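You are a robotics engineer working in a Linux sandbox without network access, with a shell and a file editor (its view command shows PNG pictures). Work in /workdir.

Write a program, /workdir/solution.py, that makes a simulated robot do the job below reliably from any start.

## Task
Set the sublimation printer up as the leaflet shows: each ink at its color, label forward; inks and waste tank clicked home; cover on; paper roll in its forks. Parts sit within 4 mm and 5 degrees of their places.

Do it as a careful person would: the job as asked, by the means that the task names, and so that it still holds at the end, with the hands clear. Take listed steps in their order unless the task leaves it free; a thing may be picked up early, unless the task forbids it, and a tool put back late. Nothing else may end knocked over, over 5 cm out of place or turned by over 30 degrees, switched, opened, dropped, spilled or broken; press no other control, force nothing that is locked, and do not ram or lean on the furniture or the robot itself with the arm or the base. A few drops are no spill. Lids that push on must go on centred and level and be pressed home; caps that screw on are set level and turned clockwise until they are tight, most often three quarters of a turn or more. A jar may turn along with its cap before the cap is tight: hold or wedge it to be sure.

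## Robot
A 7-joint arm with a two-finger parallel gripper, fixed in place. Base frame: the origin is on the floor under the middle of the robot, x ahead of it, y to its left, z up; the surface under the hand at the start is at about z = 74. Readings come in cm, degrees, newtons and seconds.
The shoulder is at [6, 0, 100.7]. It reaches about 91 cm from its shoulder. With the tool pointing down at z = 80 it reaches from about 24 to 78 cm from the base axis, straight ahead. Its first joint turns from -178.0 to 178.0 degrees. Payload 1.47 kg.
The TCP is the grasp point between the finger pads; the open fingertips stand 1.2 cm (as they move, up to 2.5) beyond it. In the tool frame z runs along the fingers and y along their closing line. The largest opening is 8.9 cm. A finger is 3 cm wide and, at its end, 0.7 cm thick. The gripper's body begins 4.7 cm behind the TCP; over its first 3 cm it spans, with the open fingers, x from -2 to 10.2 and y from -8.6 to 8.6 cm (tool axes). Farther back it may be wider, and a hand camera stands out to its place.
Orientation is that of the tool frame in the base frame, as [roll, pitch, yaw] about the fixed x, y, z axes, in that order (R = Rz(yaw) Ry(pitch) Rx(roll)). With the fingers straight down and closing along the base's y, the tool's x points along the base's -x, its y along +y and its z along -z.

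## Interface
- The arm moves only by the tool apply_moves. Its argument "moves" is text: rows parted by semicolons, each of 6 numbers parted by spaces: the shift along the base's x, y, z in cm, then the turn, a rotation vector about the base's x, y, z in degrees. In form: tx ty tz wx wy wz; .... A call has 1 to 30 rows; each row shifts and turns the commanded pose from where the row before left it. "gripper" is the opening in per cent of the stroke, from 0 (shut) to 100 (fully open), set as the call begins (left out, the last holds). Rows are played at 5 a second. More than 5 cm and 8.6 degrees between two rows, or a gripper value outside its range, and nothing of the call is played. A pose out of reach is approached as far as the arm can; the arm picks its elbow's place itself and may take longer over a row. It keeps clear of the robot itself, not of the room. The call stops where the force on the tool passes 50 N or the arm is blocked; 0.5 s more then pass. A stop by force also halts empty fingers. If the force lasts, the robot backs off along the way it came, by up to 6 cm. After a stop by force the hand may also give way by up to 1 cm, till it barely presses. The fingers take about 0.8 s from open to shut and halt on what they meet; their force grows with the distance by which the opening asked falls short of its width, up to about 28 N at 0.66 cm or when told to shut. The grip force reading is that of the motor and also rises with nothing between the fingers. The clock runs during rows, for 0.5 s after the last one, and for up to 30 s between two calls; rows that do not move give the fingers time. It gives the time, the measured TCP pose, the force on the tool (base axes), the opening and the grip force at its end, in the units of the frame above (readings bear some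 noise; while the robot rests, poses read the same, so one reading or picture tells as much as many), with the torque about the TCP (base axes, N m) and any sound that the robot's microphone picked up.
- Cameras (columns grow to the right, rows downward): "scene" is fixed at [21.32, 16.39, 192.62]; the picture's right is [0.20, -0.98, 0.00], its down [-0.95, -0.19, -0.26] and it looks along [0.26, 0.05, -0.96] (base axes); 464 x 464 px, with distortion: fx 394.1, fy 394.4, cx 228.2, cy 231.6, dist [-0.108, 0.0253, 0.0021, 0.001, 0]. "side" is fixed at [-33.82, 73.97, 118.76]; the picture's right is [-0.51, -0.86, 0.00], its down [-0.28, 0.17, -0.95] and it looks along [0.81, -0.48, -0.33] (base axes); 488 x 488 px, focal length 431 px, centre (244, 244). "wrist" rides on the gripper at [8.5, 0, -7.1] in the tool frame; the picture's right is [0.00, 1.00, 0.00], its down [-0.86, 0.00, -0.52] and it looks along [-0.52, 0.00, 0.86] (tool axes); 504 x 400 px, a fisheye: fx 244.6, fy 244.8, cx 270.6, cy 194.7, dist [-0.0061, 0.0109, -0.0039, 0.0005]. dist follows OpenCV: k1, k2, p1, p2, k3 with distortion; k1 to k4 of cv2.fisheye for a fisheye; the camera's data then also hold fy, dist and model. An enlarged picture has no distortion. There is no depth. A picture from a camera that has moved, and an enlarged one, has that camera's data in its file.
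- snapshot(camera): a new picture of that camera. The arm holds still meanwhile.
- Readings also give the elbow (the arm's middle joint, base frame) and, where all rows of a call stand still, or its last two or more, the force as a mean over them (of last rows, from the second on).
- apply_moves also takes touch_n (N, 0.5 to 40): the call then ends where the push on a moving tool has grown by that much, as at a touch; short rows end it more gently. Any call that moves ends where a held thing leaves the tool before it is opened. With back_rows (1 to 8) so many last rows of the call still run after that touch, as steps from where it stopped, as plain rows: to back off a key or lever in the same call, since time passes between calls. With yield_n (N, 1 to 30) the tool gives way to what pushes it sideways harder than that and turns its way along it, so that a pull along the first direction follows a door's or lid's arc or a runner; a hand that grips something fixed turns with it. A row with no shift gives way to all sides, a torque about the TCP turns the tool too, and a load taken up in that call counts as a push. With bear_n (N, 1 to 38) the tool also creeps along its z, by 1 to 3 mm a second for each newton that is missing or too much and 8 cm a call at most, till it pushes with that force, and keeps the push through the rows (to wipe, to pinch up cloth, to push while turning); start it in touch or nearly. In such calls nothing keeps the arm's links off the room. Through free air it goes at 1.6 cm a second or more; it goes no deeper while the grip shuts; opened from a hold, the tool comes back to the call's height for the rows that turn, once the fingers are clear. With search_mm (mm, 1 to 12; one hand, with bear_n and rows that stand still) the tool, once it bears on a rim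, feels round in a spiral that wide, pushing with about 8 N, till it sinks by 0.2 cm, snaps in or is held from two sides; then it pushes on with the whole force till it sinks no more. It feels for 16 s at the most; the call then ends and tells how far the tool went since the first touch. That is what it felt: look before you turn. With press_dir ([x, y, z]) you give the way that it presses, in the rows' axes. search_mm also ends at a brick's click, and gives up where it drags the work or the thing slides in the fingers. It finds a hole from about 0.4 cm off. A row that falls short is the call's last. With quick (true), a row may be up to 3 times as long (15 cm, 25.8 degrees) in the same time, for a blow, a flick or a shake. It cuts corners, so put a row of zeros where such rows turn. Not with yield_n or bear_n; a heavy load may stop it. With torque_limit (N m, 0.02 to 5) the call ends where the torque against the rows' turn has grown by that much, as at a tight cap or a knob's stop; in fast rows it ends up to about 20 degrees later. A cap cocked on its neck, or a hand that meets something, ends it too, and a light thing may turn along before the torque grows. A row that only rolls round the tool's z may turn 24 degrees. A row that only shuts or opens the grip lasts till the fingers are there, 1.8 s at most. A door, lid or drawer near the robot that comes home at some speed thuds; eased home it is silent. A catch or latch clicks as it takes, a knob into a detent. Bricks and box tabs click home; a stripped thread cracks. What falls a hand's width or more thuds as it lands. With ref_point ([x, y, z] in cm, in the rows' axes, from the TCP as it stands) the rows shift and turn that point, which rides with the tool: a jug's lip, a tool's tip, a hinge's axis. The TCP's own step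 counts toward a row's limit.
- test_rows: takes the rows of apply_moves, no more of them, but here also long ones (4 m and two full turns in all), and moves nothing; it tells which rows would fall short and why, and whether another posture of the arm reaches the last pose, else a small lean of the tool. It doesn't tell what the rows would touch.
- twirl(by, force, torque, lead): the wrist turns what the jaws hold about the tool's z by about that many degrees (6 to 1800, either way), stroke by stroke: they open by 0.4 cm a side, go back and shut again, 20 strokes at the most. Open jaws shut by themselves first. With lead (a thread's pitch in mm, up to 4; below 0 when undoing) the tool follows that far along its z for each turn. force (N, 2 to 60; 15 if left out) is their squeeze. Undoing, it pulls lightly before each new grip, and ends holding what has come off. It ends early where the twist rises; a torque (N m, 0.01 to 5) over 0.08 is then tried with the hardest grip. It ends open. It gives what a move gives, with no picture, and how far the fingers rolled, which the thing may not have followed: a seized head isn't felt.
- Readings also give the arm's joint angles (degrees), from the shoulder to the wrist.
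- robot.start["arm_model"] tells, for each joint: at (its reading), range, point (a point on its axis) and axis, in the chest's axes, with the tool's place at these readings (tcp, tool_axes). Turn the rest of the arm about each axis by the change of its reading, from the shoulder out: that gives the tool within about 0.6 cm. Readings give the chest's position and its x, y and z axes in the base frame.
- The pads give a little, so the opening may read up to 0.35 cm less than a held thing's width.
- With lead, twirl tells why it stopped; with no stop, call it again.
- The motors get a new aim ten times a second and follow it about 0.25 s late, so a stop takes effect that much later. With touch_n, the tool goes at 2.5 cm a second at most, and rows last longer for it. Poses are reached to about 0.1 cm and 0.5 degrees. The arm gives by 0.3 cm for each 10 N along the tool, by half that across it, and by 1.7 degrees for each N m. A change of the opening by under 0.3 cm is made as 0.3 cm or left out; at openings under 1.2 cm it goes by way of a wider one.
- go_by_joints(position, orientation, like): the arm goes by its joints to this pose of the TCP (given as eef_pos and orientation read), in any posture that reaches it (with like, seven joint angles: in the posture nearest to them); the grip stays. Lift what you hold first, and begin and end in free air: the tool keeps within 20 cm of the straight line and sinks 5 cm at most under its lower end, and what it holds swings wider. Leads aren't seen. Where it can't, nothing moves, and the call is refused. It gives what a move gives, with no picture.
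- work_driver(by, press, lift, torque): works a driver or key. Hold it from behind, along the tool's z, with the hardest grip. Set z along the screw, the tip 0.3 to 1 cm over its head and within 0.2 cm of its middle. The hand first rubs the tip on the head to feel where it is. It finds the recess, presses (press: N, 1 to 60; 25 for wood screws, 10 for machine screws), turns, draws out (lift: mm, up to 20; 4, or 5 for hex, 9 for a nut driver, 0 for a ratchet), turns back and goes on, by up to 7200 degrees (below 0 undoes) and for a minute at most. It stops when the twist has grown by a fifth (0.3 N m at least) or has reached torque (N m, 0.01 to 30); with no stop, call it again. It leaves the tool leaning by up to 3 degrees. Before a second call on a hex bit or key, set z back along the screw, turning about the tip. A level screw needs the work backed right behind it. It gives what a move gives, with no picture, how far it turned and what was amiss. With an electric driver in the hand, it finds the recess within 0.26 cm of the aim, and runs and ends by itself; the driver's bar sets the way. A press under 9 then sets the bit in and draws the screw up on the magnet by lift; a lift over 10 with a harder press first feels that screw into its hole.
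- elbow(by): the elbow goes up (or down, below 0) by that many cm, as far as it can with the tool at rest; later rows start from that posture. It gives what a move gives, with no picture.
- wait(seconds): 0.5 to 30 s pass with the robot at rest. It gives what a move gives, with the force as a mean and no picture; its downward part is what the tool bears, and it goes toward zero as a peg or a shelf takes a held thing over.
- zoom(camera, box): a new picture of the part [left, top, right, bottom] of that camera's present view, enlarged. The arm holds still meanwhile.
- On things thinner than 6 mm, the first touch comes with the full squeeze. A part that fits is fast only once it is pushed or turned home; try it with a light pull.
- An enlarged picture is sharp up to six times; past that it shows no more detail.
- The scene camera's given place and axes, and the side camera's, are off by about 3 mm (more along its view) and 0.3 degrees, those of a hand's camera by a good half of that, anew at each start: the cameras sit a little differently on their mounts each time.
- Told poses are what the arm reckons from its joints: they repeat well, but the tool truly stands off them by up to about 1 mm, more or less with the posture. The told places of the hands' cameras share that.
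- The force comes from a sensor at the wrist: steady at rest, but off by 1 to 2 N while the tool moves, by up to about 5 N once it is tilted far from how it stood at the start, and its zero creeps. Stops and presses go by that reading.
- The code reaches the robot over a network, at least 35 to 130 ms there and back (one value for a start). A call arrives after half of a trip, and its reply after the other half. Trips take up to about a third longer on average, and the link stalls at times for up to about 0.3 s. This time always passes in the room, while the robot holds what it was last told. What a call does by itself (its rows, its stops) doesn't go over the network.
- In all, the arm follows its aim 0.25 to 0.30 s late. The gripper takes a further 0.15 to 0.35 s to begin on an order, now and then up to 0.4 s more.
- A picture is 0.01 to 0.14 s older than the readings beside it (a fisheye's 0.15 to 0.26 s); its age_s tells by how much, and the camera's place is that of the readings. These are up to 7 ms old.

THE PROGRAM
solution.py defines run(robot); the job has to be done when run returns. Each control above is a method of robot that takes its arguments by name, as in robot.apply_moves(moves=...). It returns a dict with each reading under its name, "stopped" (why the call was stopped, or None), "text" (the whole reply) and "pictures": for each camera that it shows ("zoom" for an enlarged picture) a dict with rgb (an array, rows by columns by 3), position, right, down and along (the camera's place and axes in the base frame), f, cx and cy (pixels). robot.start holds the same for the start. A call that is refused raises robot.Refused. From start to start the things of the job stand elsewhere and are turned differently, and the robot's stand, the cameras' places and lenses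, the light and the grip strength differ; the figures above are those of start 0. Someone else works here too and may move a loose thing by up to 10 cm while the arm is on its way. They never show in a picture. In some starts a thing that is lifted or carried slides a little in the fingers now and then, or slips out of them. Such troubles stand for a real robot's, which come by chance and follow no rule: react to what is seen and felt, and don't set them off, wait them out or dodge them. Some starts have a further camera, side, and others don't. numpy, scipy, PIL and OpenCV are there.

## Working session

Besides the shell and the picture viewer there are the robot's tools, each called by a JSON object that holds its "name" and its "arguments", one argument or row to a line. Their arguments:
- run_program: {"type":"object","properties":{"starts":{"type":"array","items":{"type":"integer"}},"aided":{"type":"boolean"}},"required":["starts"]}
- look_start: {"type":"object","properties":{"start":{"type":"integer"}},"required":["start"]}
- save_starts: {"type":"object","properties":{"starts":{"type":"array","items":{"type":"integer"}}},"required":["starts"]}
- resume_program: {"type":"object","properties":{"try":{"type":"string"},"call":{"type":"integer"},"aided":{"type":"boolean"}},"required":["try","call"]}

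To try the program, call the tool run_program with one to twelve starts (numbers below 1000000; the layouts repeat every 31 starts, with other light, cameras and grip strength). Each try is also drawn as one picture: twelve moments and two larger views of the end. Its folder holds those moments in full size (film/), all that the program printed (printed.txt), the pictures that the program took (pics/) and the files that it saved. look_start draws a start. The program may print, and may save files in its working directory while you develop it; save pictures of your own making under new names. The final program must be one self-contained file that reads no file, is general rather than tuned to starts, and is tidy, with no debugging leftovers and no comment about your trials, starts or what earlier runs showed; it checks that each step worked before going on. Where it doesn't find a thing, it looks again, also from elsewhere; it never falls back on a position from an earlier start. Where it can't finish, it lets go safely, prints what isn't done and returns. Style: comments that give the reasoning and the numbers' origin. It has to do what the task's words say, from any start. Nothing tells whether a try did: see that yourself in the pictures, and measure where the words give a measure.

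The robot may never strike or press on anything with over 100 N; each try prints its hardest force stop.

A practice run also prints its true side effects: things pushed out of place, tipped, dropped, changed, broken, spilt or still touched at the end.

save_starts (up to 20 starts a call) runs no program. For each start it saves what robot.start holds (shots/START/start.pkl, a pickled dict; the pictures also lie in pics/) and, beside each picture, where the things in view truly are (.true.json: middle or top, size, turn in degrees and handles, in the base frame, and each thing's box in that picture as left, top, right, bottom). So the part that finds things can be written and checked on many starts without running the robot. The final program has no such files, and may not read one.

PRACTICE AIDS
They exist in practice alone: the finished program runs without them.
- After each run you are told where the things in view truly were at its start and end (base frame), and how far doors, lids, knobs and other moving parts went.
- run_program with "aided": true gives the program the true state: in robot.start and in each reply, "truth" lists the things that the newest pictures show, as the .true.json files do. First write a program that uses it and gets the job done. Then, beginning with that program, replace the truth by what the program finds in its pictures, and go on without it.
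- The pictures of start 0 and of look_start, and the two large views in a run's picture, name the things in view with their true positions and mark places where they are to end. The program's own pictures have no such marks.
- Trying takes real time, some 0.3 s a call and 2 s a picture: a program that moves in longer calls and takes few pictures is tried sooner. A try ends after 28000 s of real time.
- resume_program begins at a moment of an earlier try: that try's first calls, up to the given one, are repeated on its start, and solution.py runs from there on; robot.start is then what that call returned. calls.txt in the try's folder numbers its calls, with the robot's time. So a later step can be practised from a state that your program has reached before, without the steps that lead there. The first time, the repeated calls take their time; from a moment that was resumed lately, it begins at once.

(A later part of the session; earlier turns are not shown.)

View /workdir/runs/015_start1/film.png

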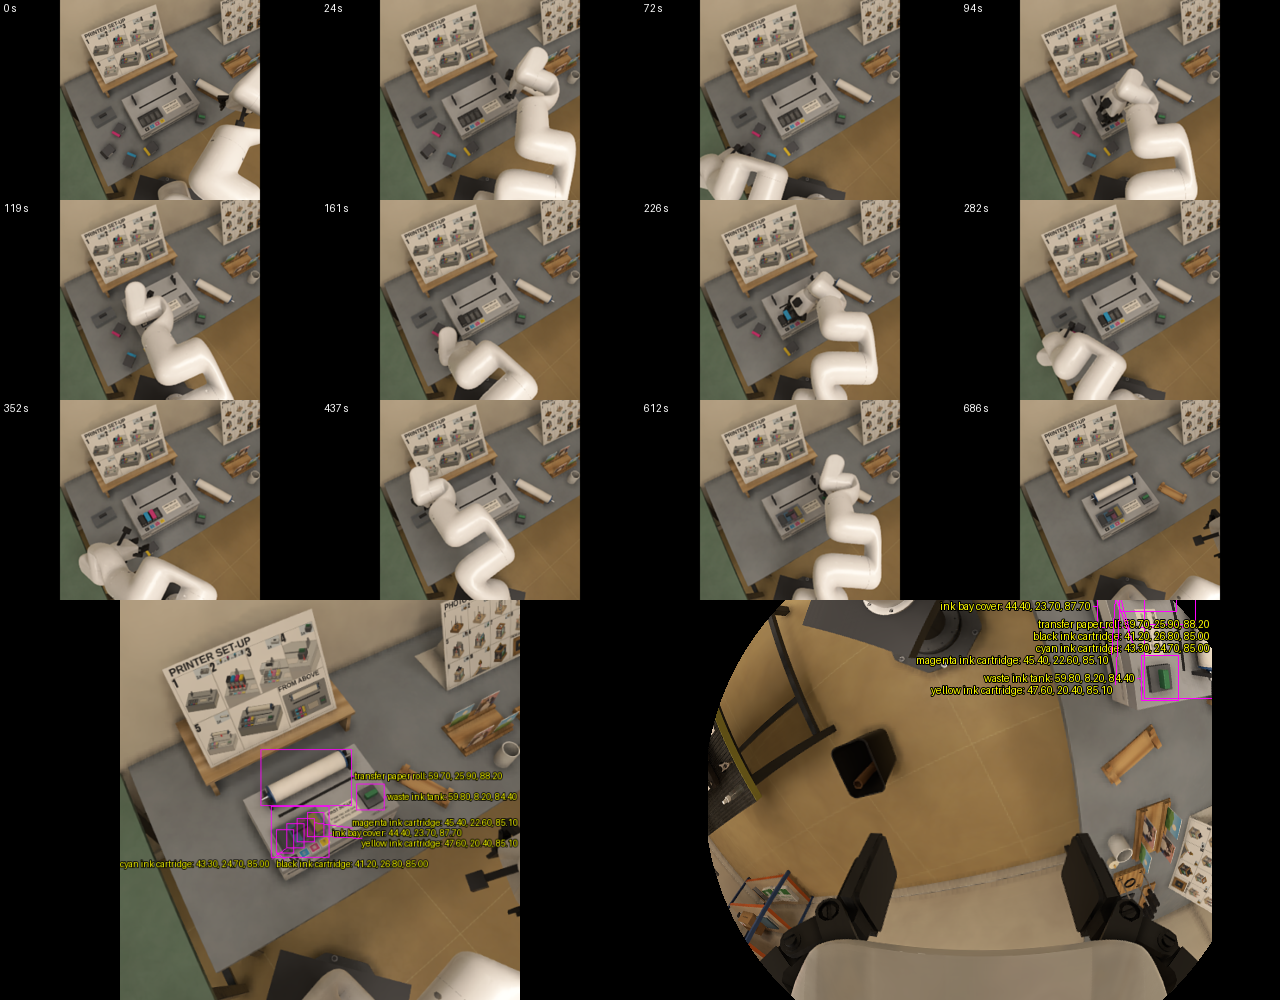

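```bash
cd /workdir; grep -v -E "match|survey |printer v" runs/015_start9/log.txt | cut -c1-170 | grep -v "apply_moves z" | head -90; grep -E "match black" runs/015_start9/log.txt | head -12
```

```text
[0] RECOVER 
[37] printer [ 48.38 -18.97  74.14   0.    -0.04 -89.93] mount [-0.11  0.08 -0.02 -0.05  0.09 -0.08] ['black ink', 'cyan ink', 'magenta ink', 'yellow ink']
[37] SURVEY
[40] ADVANCE black ink
[58]   label True [-37.38  13.56   1.1   -0.    -1.     0.  ]
[58] TAKE black ink
[58] PLAN black ink 84 cost 2.9 w 5.0 lean 30/60 drop 1.9 home [ 18.  14.  -1. 132. -55.  10.  70.] [ 26.   2.  -1. 134. -52.  84. -39.]
[85] SET_DOWN 
[86]   in hand v13 [0. 0. 0. 0. 0. 0.] w 5.00
[93]     joints off [ 26.21  -2.36  -0.38 131.93 -51.27  88.39 -44.01] [ 17.8  -2.5   8.  132.  -51.1  88.1 -44.3]
[94]     joints off [ 25.9    1.94  -0.69 133.79 -51.96  84.19 -39.47] [ 17.5   2.    7.9 133.8 -52.2  84.3 -39.3]
[95]   in hand v14 [0. 0. 0. 0. 0. 0.] w 5.00
[104] ADVANCE black ink
[108]   offset black ink [-0.01  0.02  2.22] 2.5 deg
[108] PRESS black ink
[108]   offset black ink [-0.01  0.02  2.22] 2.5 deg
[132] ADVANCE black ink
[136]   offset black ink [-0.08 -0.01 -0.1 ] 1.0 deg
[136] ADVANCE cyan ink
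[141]   label True x up
[141] TAKE cyan ink
[141] PLAN cyan ink 383 cost 4.6 w 5.0 lean 15/15 drop 0.0 [ 0.47 -2.75 11.8   0.87 -0.5   0.  ] [ 10.  11.   1. 124.  -3.  60.  -8.] [-25.   0.   1. 128. -18.  55. -73.]
[168] >>> cyan ink: it isn't in the fingers
[168] RECOVER 
[172] SURVEY
[174]   NOT confirmed cradle
[174] ADVANCE cyan ink
[184]   label True x up
[184] TAKE cyan ink
[184] PLAN cyan ink 118 cost 4.9 w 5.0 lean 15/15 drop 0.0 [-3.03  7.75 11.8   0.87 -0.5   0.  ] [  7.  24.   2. 105.  -3.  66.  -6.] [-15.  17.   3. 106. -17.  63. -64.]
[213] SET_DOWN 
[214]   in hand v28 [0. 0. 0. 0. 0. 0.] w 5.00
[221]   in hand v29 [0. 0. 0. 0. 0. 0.] w 5.00
[230] ADVANCE cyan ink
[234] TAKE cyan ink
[234] PLAN cyan ink 19 cost 2.8 w 5.0 lean 45/45 drop 1.9 home [ -48.   16.    8.  108.   44.   73. -120.] [-39.   2.   2. 119.  35.  90.  44.]
[256] SET_DOWN 
[257]   in hand v32 [0. 0. 0. 0. 0. 0.] w 5.00
[265]   in hand v33 [0. 0. 0. 0. 0. 0.] w 5.00
[275] ADVANCE cyan ink
[279]   offset cyan ink [0.08 0.05 2.21] 1.0 deg
[279] PRESS cyan ink
[279]   offset cyan ink [0.08 0.05 2.21] 1.0 deg
[299] ADVANCE cyan ink
[303]   offset cyan ink [ 0.07  0.03 -0.06] 1.4 deg
[303] ADVANCE magenta ink
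[308]   label True x up
[308] TAKE magenta ink
[308] PLAN magenta ink 178 cost 9.3 w 5.0 lean 15/15 drop 0.0 [ 0.47 -2.75 11.8   0.87 -0.5   0.  ] [-12. -26.  -1. 163. -16.  52. 135.] [-26.  -0.   0. 129. -19.  54. 10
[340] SET_DOWN 
[341]   in hand v38 [0. 0. 0. 0. 0. 0.] w 5.00
[348]   in hand v39 [0. 0. 0. 0. 0. 0.] w 5.00
[355] ADVANCE magenta ink
[360] TAKE magenta ink
[360] PLAN magenta ink 16 cost 2.9 w 5.0 lean 45/45 drop 1.9 home [ -58.    8.    5.  117.   41.   80. -130.] [-42.   6.   2. 114.  33.  92.  42.]
[370]     joints off [-55.02   3.06   4.28 118.6   35.02  76.64 -84.64] [-46.1   3.1  -4.9 118.6  35.4  76.8 -85. ]
[388] SET_DOWN 
[389]   in hand v42 [0. 0. 0. 0. 0. 0.] w 5.00
[397]   in hand v43 [0. 0. 0. 0. 0. 0.] w 5.00
[407] ADVANCE magenta ink
[411]   offset magenta ink [0.06 0.02 2.27] 1.4 deg
[411] PRESS magenta ink
[411]   offset magenta ink [0.06 0.02 2.27] 1.4 deg
[430] ADVANCE magenta ink
[434]   offset magenta ink [0.13 0.05 0.03] 1.1 deg
[434] ADVANCE yellow ink
[440]   label True x up
[440] TAKE yellow ink
[440] PLAN yellow ink 15 cost 4.0 w 5.0 lean 45/45 drop 1.9 home [ 64.  37. -30.  95.   4.  95. 159.] [-45.   9.   3. 110.  31.  94.  41.]
[463] SET_DOWN 
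[464]   in hand v48 [0. 0. 0. 0. 0. 0.] w 5.00
[473]   in hand v49 [ 0.01  0.    0.13 -0.01  4.37  0.01] w 5.00
[482] ADVANCE yellow ink
[486]   offset yellow ink [0.09 0.01 2.35] 1.7 deg
[486] PRESS yellow ink
[486]   offset yellow ink [0.09 0.01 2.35] 1.7 deg
[506] ADVANCE yellow ink
[510]   offset yellow ink [ 0.09 -0.04 -0.03] 0.9 deg
[510] ADVANCE cover
[514] TAKE cover
[514] PLAN cover 73 cost 1.7 w 1.3 lean 0/0 drop 0.0 home [ 3. 21.  6. 92. -3. 67. 44.] [-15. -17.   1. 132.   0.  65.  76.]
[541] SET_DOWN 
[542]   in hand v54 [0. 0. 0. 0. 0. 0.] w 1.28
[549]   in hand v55 [0. 0. 0. 0. 0. 0.] w 1.28
[560] ADVANCE cover
[564]   offset cover [-0.09  0.01 -0.14] 0.6 deg
[564] ADVANCE waste tank
[569] TAKE waste tank
[569] PLAN waste tank 111 cost 2.5 w 5.0 lean 0/0 drop 1.4 home [-55.  -7.   2. 132.   0.  56. 103.] [-41.   6.   0. 118.  -0.  56. 140.]
[598] SET_DOWN 
[40]   match black ink v5 level 0.72 [-37.88  13.38   1.1   -0.02  -1.     0.  ]
[40]   match black ink v6 level 0.87 [-37.6   13.4    1.1   -0.01  -1.     0.  ]
[40]   match black ink v9 level 0.26 [17.42  4.17  1.1   0.95  0.31 -0.  ]
[58]   match black ink v11 loose 0.72 [-37.34  13.62   1.12   0.01  -1.     0.01]
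[58]   match black ink v11 level 0.70 [-37.38  13.56   1.1   -0.    -1.     0.  ]
[70]   match black ink v12 loose 0.75 [-37.55  13.41   0.95  -0.    -1.     0.  ]
[70]   match black ink v12 level 0.78 [-37.53  13.42   0.98  -0.01  -1.    -0.  ]
[108]   match black ink v15 loose 0.77 [-13.73  -5.27   9.83  -1.32  -1.93  -0.82]
[136]   match black ink v16 loose 0.72 [-13.94  -5.24   7.5   -0.23   0.3   -0.93]
```

```bash
cd /workdir; grep -v -E "match|survey |printer v" runs/015_start4/log.txt | cut -c1-170 | grep -v -E "apply_moves z|joints off" | head -150
```

```text
[0] RECOVER 
[24] printer [ 63.3  -18.95  74.    -0.07   0.08 -89.9 ] mount [ 0.1  -0.16 -0.25  0.18  0.13 -0.16] ['black ink', 'cyan ink', 'magenta ink', 'yellow ink']
[24] SURVEY
[26] ADVANCE black ink
[54]   NOT confirmed black ink
[54] >>> black ink: it isn't where it was
[54] RECOVER 
[56] SURVEY
[58]   NOT confirmed cradle
[58] ADVANCE black ink
[80]   label True x up
[80]   offset black ink [ 2.33 -1.43  1.37] 122.6 deg
[80] TAKE black ink
[80] PLAN black ink 267 cost 4.5 w 5.0 lean 6/0 drop 0.0 [ 6.53 -6.25 11.8  -0.87  0.5   0.  ] [ -7.   9.   1. 108.  -7.  64.  -5.] [-27.  23.   5.  97.  -2.  60. -82.]
[100]   NOT confirmed black ink
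[100] >>> black ink: it has been moved
[100] RECOVER 
[102] SURVEY
[104]   NOT confirmed cradle
[104] ADVANCE black ink
[113]   NOT confirmed black ink
[113] >>> black ink: it isn't where it was
[113] RECOVER 
[114] SURVEY
[116]   NOT confirmed cradle
[116] ADVANCE cyan ink
[138]   label True x up
[138] TAKE cyan ink
[138] PLAN cyan ink 398 cost 4.7 w 5.0 lean 0/0 drop 0.0 [ 0.47 -2.75 11.8   0.87 -0.5   0.  ] [  3.  11.   5. 125.  -1.  43. -68.] [-27.  23.   5.  97.  -2.  60. -82.]
[165] SET_DOWN 
[166]   in hand v38 [0. 0. 0. 0. 0. 0.] w 4.99
[171]   in hand v39 [ 0.   -0.02  0.59 -0.02 -0.26 -0.06] w 4.99
[178] ADVANCE cyan ink
[182] TAKE cyan ink
[182] PLAN cyan ink 15 cost 3.0 w 5.0 lean 45/45 drop 1.9 home [ -49.   26.    9.   93.   41.   76. -116.] [-31.  26.   4.  87.  37.  92.  55.]
[204] SET_DOWN 
[205]   in hand v42 [0. 0. 0. 0. 0. 0.] w 4.99
[213]   in hand v43 [ 0.04 -0.05  0.6   0.17  4.88 -0.1 ] w 4.99
[221] ADVANCE cyan ink
[225]   offset cyan ink [-0.09  0.09  2.38] 2.3 deg
[225] PRESS cyan ink
[225]   offset cyan ink [-0.09  0.09  2.38] 2.3 deg
[244] ADVANCE cyan ink
[249]   offset cyan ink [ 0.01  0.01 -0.1 ] 0.9 deg
[249] ADVANCE magenta ink
[254]   label True x up
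[254] TAKE magenta ink
[254] PLAN magenta ink 259 cost 5.2 w 7.0 lean 0/0 drop 0.0 [ 6.53 -6.25 11.8  -0.87  0.5   0.  ] [-27.   6.   1. 134.   0.  40. 128.] [-30.  25.   9.  96.  -4.  59.  10.
[282] SET_DOWN 
[284]   in hand v48 [0. 0. 0. 0. 0. 0.] w 7.01
[292]   in hand v49 [0. 0. 0. 0. 0. 0.] w 7.01
[298] ADVANCE magenta ink
[302] TAKE magenta ink
[302] PLAN magenta ink 16 cost 2.7 w 5.0 lean 45/45 drop 1.9 home [ -5.  35.  -1.  78. -40.  89. 123.] [-26.  30.  -7.  82.  40.  96.  52.]
[325] SET_DOWN 
[326]   in hand v52 [0. 0. 0. 0. 0. 0.] w 4.99
[331]   in hand v53 [ 0.13 -0.06  0.45  0.17  4.02 -0.09] w 4.99
[340] ADVANCE magenta ink
[344]   offset magenta ink [-0.13  0.12  2.39] 2.5 deg
[344] PRESS magenta ink
[344]   offset magenta ink [-0.13  0.12  2.39] 2.5 deg
[363] ADVANCE magenta ink
[368]   offset magenta ink [-0.06 -0.05 -0.11] 1.2 deg
[368] ADVANCE yellow ink
[375]   label True x up
[375] TAKE yellow ink
[375] PLAN yellow ink 1 cost 4.3 w 5.0 lean 30/60 drop 2.7 home [  -9.   31.   12.  101.   30.   53. -109.] [-33.  41.  -7.  68.  50. 112.  51.]
[397] SET_DOWN 
[398]   in hand v58 [0. 0. 0. 0. 0. 0.] w 4.99
[408]   in hand v59 [ 0.64 -0.06  0.09  0.14  6.09 -0.16] w 4.99
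[408] >>> yellow ink: it has turned in the fingers
[408] RECOVER 
[410] SET_DOWN 
[411]   in hand v60 [0. 0. 0. 0. 0. 0.] w 4.99
[421]   in hand v61 [0. 0. 0. 0. 0. 0.] w 4.99
[429] SURVEY
[432]   NOT confirmed cradle
[432] ADVANCE yellow ink
[443] TAKE yellow ink
[443] PLAN yellow ink 451 cost 4.3 w 5.0 lean 0/0 drop 0.0 [ 0.47 -2.75 11.8   0.87 -0.5   0.  ] [  7.  31.   7.  96.  -4.  53. -75.] [-28.  23.   5.  97.  -2.  60. -82.]
[471] SET_DOWN 
[472]   in hand v71 [0. 0. 0. 0. 0. 0.] w 4.99
[479]   in hand v72 [0. 0. 0. 0. 0. 0.] w 4.99
[487] ADVANCE yellow ink
[492] TAKE yellow ink
[492] PLAN yellow ink 19 cost 2.7 w 5.0 lean 45/45 drop 1.9 home [ -49.   26.    9.   94.   41.   75. -116.] [-30.  33.  -5.  77.  39.  98.  51.]
[514] SET_DOWN 
[514]   in hand v75 [0. 0. 0. 0. 0. 0.] w 4.99
[523]   in hand v76 [ 0.14 -0.03  0.05 -0.02  2.98  0.04] w 4.99
[532] ADVANCE yellow ink
[536]   offset yellow ink [0.1  0.04 2.4 ] 1.6 deg
[536] PRESS yellow ink
[536]   offset yellow ink [0.1  0.04 2.4 ] 1.6 deg
[556] ADVANCE yellow ink
[561]   offset yellow ink [-0.18 -0.03 -0.09] 0.9 deg
[561] ADVANCE black ink
[566]   label True x up
[566]   offset black ink [ 1.53 -0.66  0.55] 120.4 deg
[566] TAKE black ink
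[566] PLAN black ink 28 cost 6.9 w 7.0 lean 1/0 drop 0.0 [ 7.  -4.5 11.8 -1.  -0.   0. ] [-10.  11.   3. 107.  -1.  63.  83.] [-26.  23.   3.  97.  -2.  60. -22.]
[576]   NOT confirmed black ink
[576] >>> black ink: it has been moved
[576] RECOVER 
[577] SURVEY
[579]   NOT confirmed cradle
[579] ADVANCE black ink
[587]   offset black ink [ 1.54 -0.63  0.41] 119.4 deg
[587] TAKE black ink
[587] PLAN black ink 28 cost 6.7 w 7.0 lean 2/0 drop 0.0 [ 6.53 -6.25 11.8  -0.87  0.5   0.  ] [-10.   9.   3. 111.  -0.  59.  84.] [-24.  23.   1.  97.  -0.  60.   7.]
[596] >>> black ink: it doesn't lie as planned
[596] RECOVER 
[597] SURVEY
[599]   NOT confirmed cradle
[599] ADVANCE black ink
[607]   NOT confirmed black ink
[607] >>> black ink: it isn't where it was
[607] RECOVER 
[608] SURVEY
[611]   NOT confirmed cradle
[611] ADVANCE black ink
[622]   label True x up
[622] TAKE black ink
[622] PLAN black ink 329 cost 4.5 w 5.0 lean 30/60 drop 2.7 home [ 38.  13.  -1. 124. -29.  63. 139.] [-15.  31. -20.  86.  57. 105.  49.]
[649] SET_DOWN 
[650]   in hand v107 [0. 0. 0. 0. 0. 0.] w 5.04
[657]   in hand v108 [0. 0. 0. 0. 0. 0.] w 5.04
[664] ADVANCE black ink
[668]   offset black ink [0.94 0.34 3.06] 2.0 deg
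[668] TAKE black ink
[668] PLAN black ink 243 cost 1.0 w 5.0 lean 1/0 drop 1.9 home [ -9.  11.   3. 103.   1.  66.  82.] [ -7.  10.   3. 104.  -1.  66.  86.]
[693] SET_DOWN 
[694]   in hand v111 [0. 0. 0. 0. 0. 0.] w 4.99
[696]   in hand v112 [0. 0. 0. 0. 0. 0.] w 4.99
[704] ADVANCE black ink
[708]   offset black ink [0.06 0.04 2.54] 1.5 deg
[708] PRESS black ink
[708]   offset black ink [0.06 0.04 2.54] 1.5 deg
[728] ADVANCE black ink
[732]   offset black ink [ 0.13  0.13 -0.26] 3.8 deg
[732] ADVANCE cover
[737] TAKE cover
[737] PLAN cover 62 cost 1.8 w 1.3 lean 0/0 drop 0.0 home [12. 57. -3. 45.  3. 78. 57.] [-13.  11.   3. 101.  -1.  68.  80.]
[764] SET_DOWN 
[765]   in hand v117 [0. 0. 0. 0. 0. 0.] w 1.28
[773]   in hand v118 [-0.01 -0.07  0.67  0.29  1.5   0.1 ] w 1.28
[784] ADVANCE cover
[788]   offset cover [ 0.11  0.01 -0.06] 0.3 deg
[788] ADVANCE waste tank
[792] TAKE waste tank
[792] PLAN waste tank 52 cost 2.6 w 5.0 lean 0/0 drop 1.4 home [-37.  52.  -3.  58.   3.  70.  57.] [-34.  29.   4.  85.  -2.  66. -30.]
```

```bash
cd /workdir; python tools/show.py 015_start9 11 12 13 15 16 17; cp /tmp/a.png /tmp/b.png; python tools/show.py 015_start4 5-12 20 21 106-110; cp /tmp/a.png /tmp/c.png; python tools/show.py 015_start10 4-11; grep -E "match black" runs/015_start4/log.txt | head -22
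```

```text
[26]   match black ink v5 level 0.45 [-30.38 -17.43   1.1   -0.95  -0.31  -0.  ]
[26]   match black ink v7 level 0.36 [ 22.42 -12.12   1.09   0.18   0.98   0.  ]
[26]   match black ink v8 level 0.36 [  9.38 -18.41   1.09  -0.03   1.     0.  ]
[26]   match black ink v9 level 0.34 [ 22.96 -12.03   1.09   0.01   1.     0.  ]
[26]   match black ink v5 level 0.59 [-30.21 -18.7    1.1   -1.     0.    -0.  ]
[26]   match black ink v5 level 0.83 [-13.69 -10.59  13.19  89.88   0.01 179.19]
[26]   match black ink v5 level 0.82 [-13.86 -11.02  13.94  89.93   0.05 177.5 ]
[26]   match black ink v6 level 0.30 [ -19.4    16.49    2.49   89.92    0.03 -161.53]
[26]   match black ink v6 level 0.53 [  -6.44    4.88   13.2    89.97    0.1  -115.04]
[26]   match black ink v6 level 0.59 [ -13.01  -10.25   13.94   89.91    0.03 -170.29]
[26]   match black ink v7 level 0.36 [ 22.42 -12.12   1.09   0.18   0.98   0.  ]
[26]   match black ink v7 level 0.82 [-13.7  -10.6   13.19  89.88  -0.01 179.21]
[26]   match black ink v7 level 0.84 [-13.67 -11.02  13.94  89.95   0.08 179.34]
[26]   match black ink v8 level 0.30 [  13.23  -18.95    2.49   89.88    0.01 -173.12]
[26]   match black ink v8 level 0.86 [-10.91 -10.24  13.19  89.91   0.05 178.74]
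[26]   match black ink v8 level 0.79 [-14.41 -10.38  13.94  89.91   0.02 173.39]
[26]   match black ink v9 level 0.46 [22.01 -6.29  0.    0.02 -0.12 90.21]
[26]   match black ink v9 level 0.56 [ 7.51 -5.55 11.8   1.   -0.01  0.  ]
[26]   match black ink v10 level 0.40 [ 22.24 -12.07   1.09   0.14   0.99   0.  ]
[26]   match black ink v10 level 0.53 [ 7.51 -5.38 11.8   1.    0.    0.  ]
[54]   match black ink v11 loose 0.47 [ -11.54  -10.5    13.87   92.06   -1.68 -177.77]
[54]   match black ink v11 level 0.44 [ -12.11  -10.4    13.22   89.84    0.01 -179.78]
```

View /tmp/b.png

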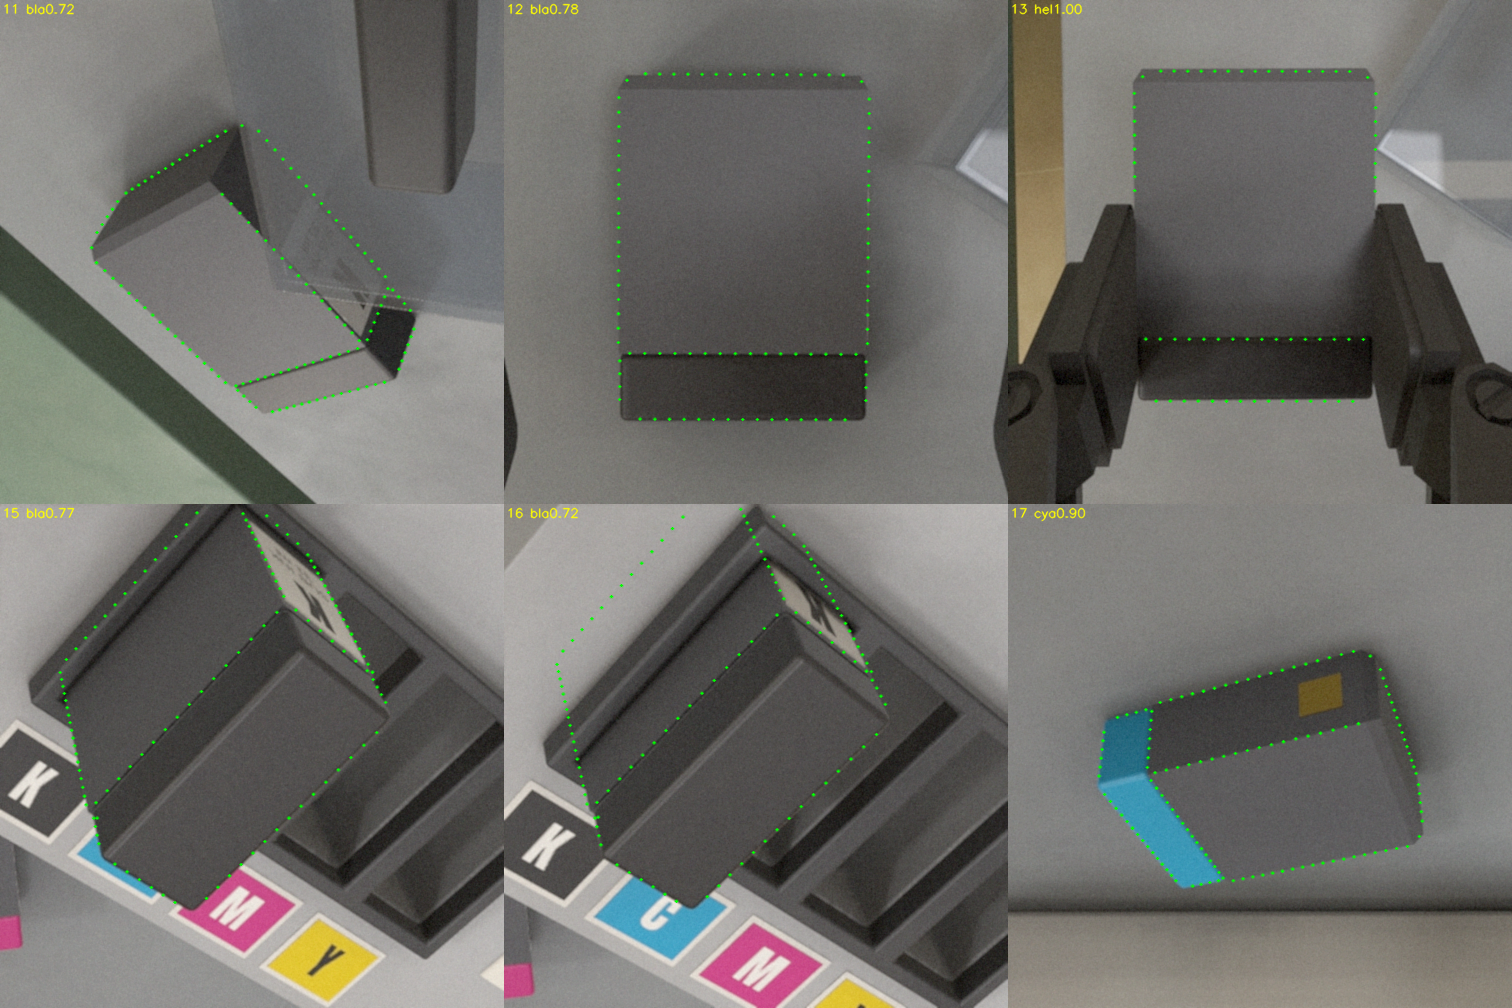

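View /tmp/c.png

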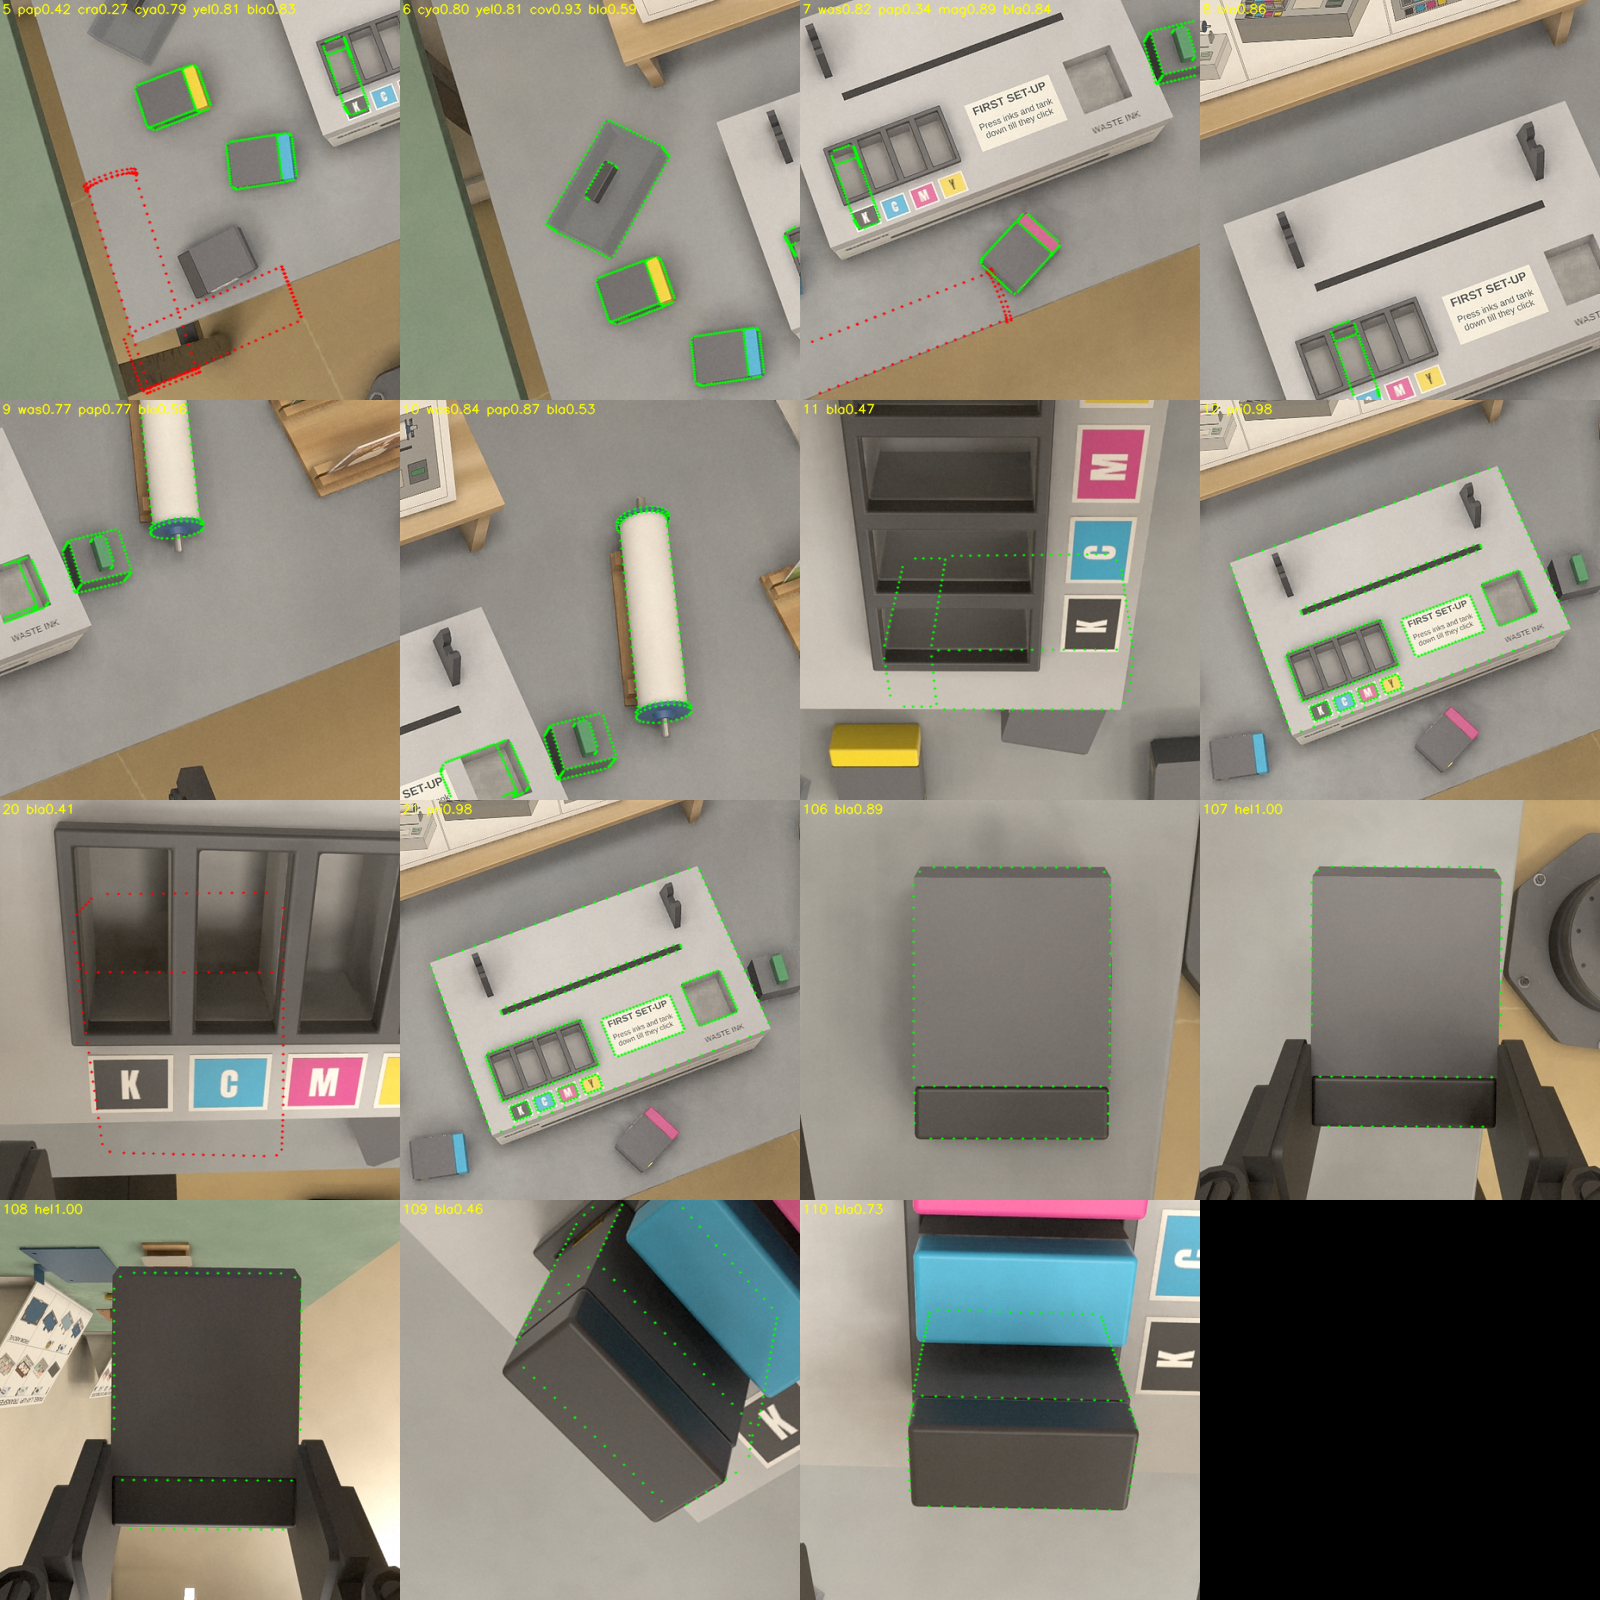

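View /tmp/a.png

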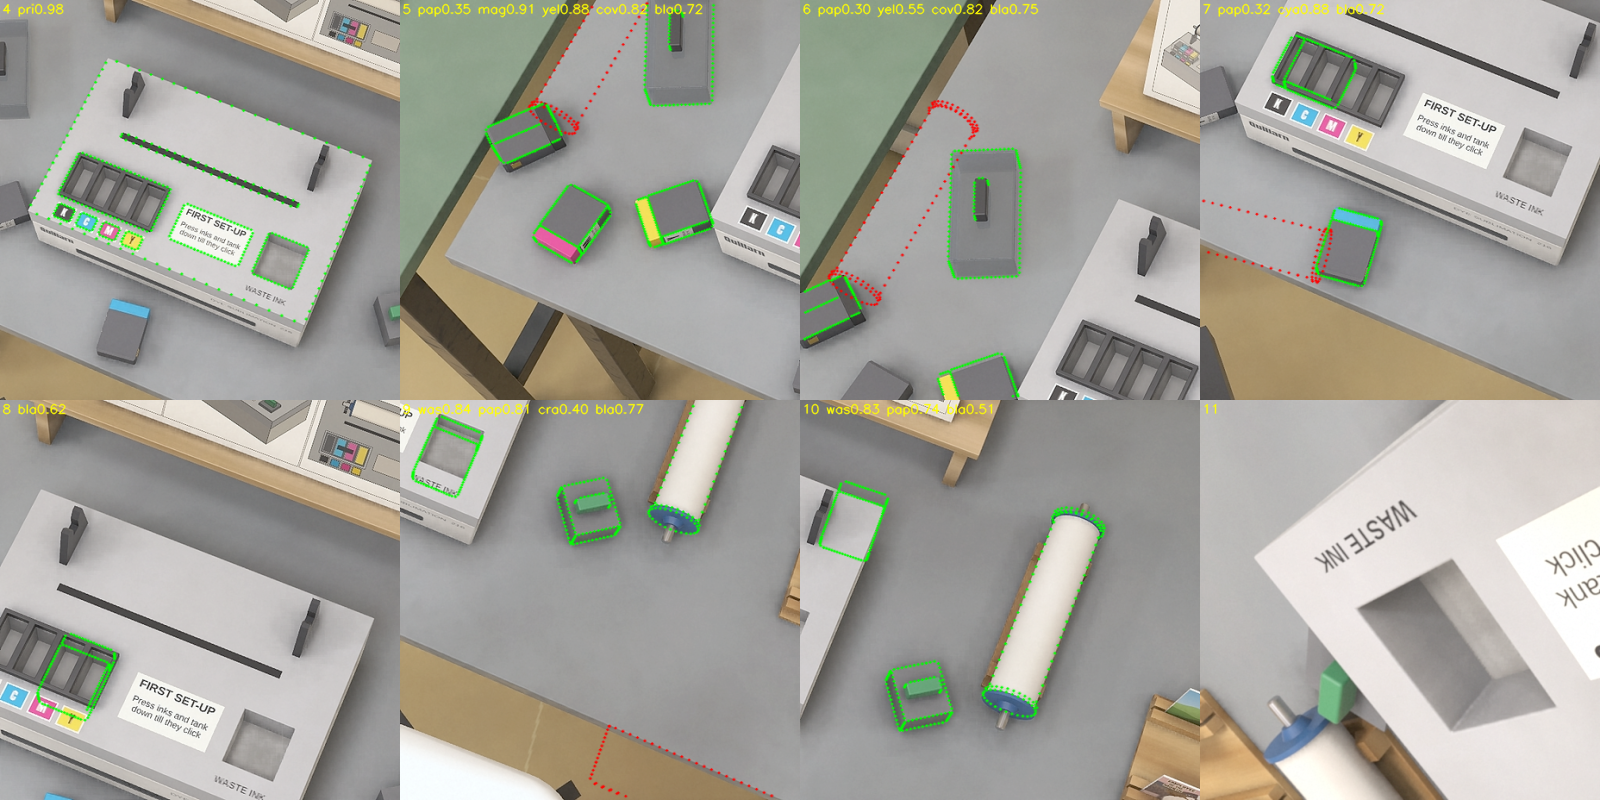

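```bash
cd /workdir; ls runs/010_start0 runs/010_start0/pics | head -60; sed -n 1,60p runs/010_start0/solution.py | tail -5; tail -60 runs/010_start0/solution.py; ls /tmp/*.py; du -sh runs; df -h /workdir | tail -1
```

```text
runs/010_start0:
calls.txt
film
film.png
pics
printed.txt
solution.py

runs/010_start0/pics:
000_scene.json
000_scene.png
000_side.json
000_side.png
000_wrist.json
000_wrist.png
002_zoom.json
002_zoom.png
    d.robot=R()
    for x in (-32,0,32):
        for y in (-11,11):
            d.zoom('scene',apply(Pr,[[x+21*np.cos(a),y+17*np.sin(a),2] for a in np.arange(12)*np.pi/6]))
    pickle.dump((out,th,d.arm_boxes() and d.reading),open('tiles.pkl','wb'))
import pickle
exec(''.join(open('/workdir/src/'+f).read() for f in ('10_geometry.py','20_arm.py','30_shapes.py','40_vision.py','50_things.py','60_robot.py')))
def run(robot):
    d=Driver(robot)
    c=camera_pose(d.cameras['scene']); mid=c[:3,3]+c[:3,2]*(74-c[2,3])/c[2,2]
    pts=mid+grid(np.arange(-40,41,8),np.arange(-40,41,8),[4]); pts=pts[length(pts[:,:2]-[6,0])>28]
    q=np.array([[a,-50,0,140,0,50,np.clip(d.joints[6],-150,150)] for a in range(-140,141,10)],float)
    tools,P,_=d.arm.forward(q); print(tools[14].round(1))
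    balls=np.concatenate([d.arm.links(P),tools[:,None,:3,3],(tools@shift(0,0,-12))[:,None,:3,3]],1)
    ray=unit(pts-c[:3,3]); v=balls-c[:3,3]; off=length(np.cross(v[:,:,None],ray[None,None]))
    hid=(off<9).any(1).mean(1); cl=d.clearance(q,[],8.9,None)
    cost=hid*5+d.effort(q)+99*(cl<2); k=cost.argmin(); print(hid.round(2),cl.round(),q[k])
    d.travel(q[k],[Box((-200,200),(-200,200),(0,93))])
    out=[]
    r=robot.zoom(camera='scene',box=[0,0,464,464]); out.append(r['pictures']['zoom'])
    th={t['name']:t for t in r['truth']}; t=th['sublimation printer']; Pr=shift(*t['centre'][:2],74)@turn(Z,t['yaw'])
    z=robot.zoom
    class R:
        Refused=robot.Refused
        def zoom(s,**k):
            r=z(**k); out.append(r['pictures']['zoom']); th.update({t['name']:t for t in r['truth']}); return r
    d.robot=R()
    for x in (-32,0,32):
        for y in (-11,11):
            d.zoom('scene',apply(Pr,[[x+21*np.cos(a),y+17*np.sin(a),2] for a in np.arange(12)*np.pi/6]))
    pickle.dump((out,th,d.arm_boxes() and d.reading),open('tiles.pkl','wb'))
/tmp/e1.py
/tmp/e2.py
/tmp/summ.py
/tmp/t.py
/tmp/t0.py
/tmp/t1.py
/tmp/t2.py
/tmp/t3.py
/tmp/t4.py
/tmp/t5.py
/tmp/t6.py
/tmp/t7.py
/tmp/t8.py
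/tmp/v.py
516M	runs
/dev/vda        252G  2.0G   80G   3% /
```

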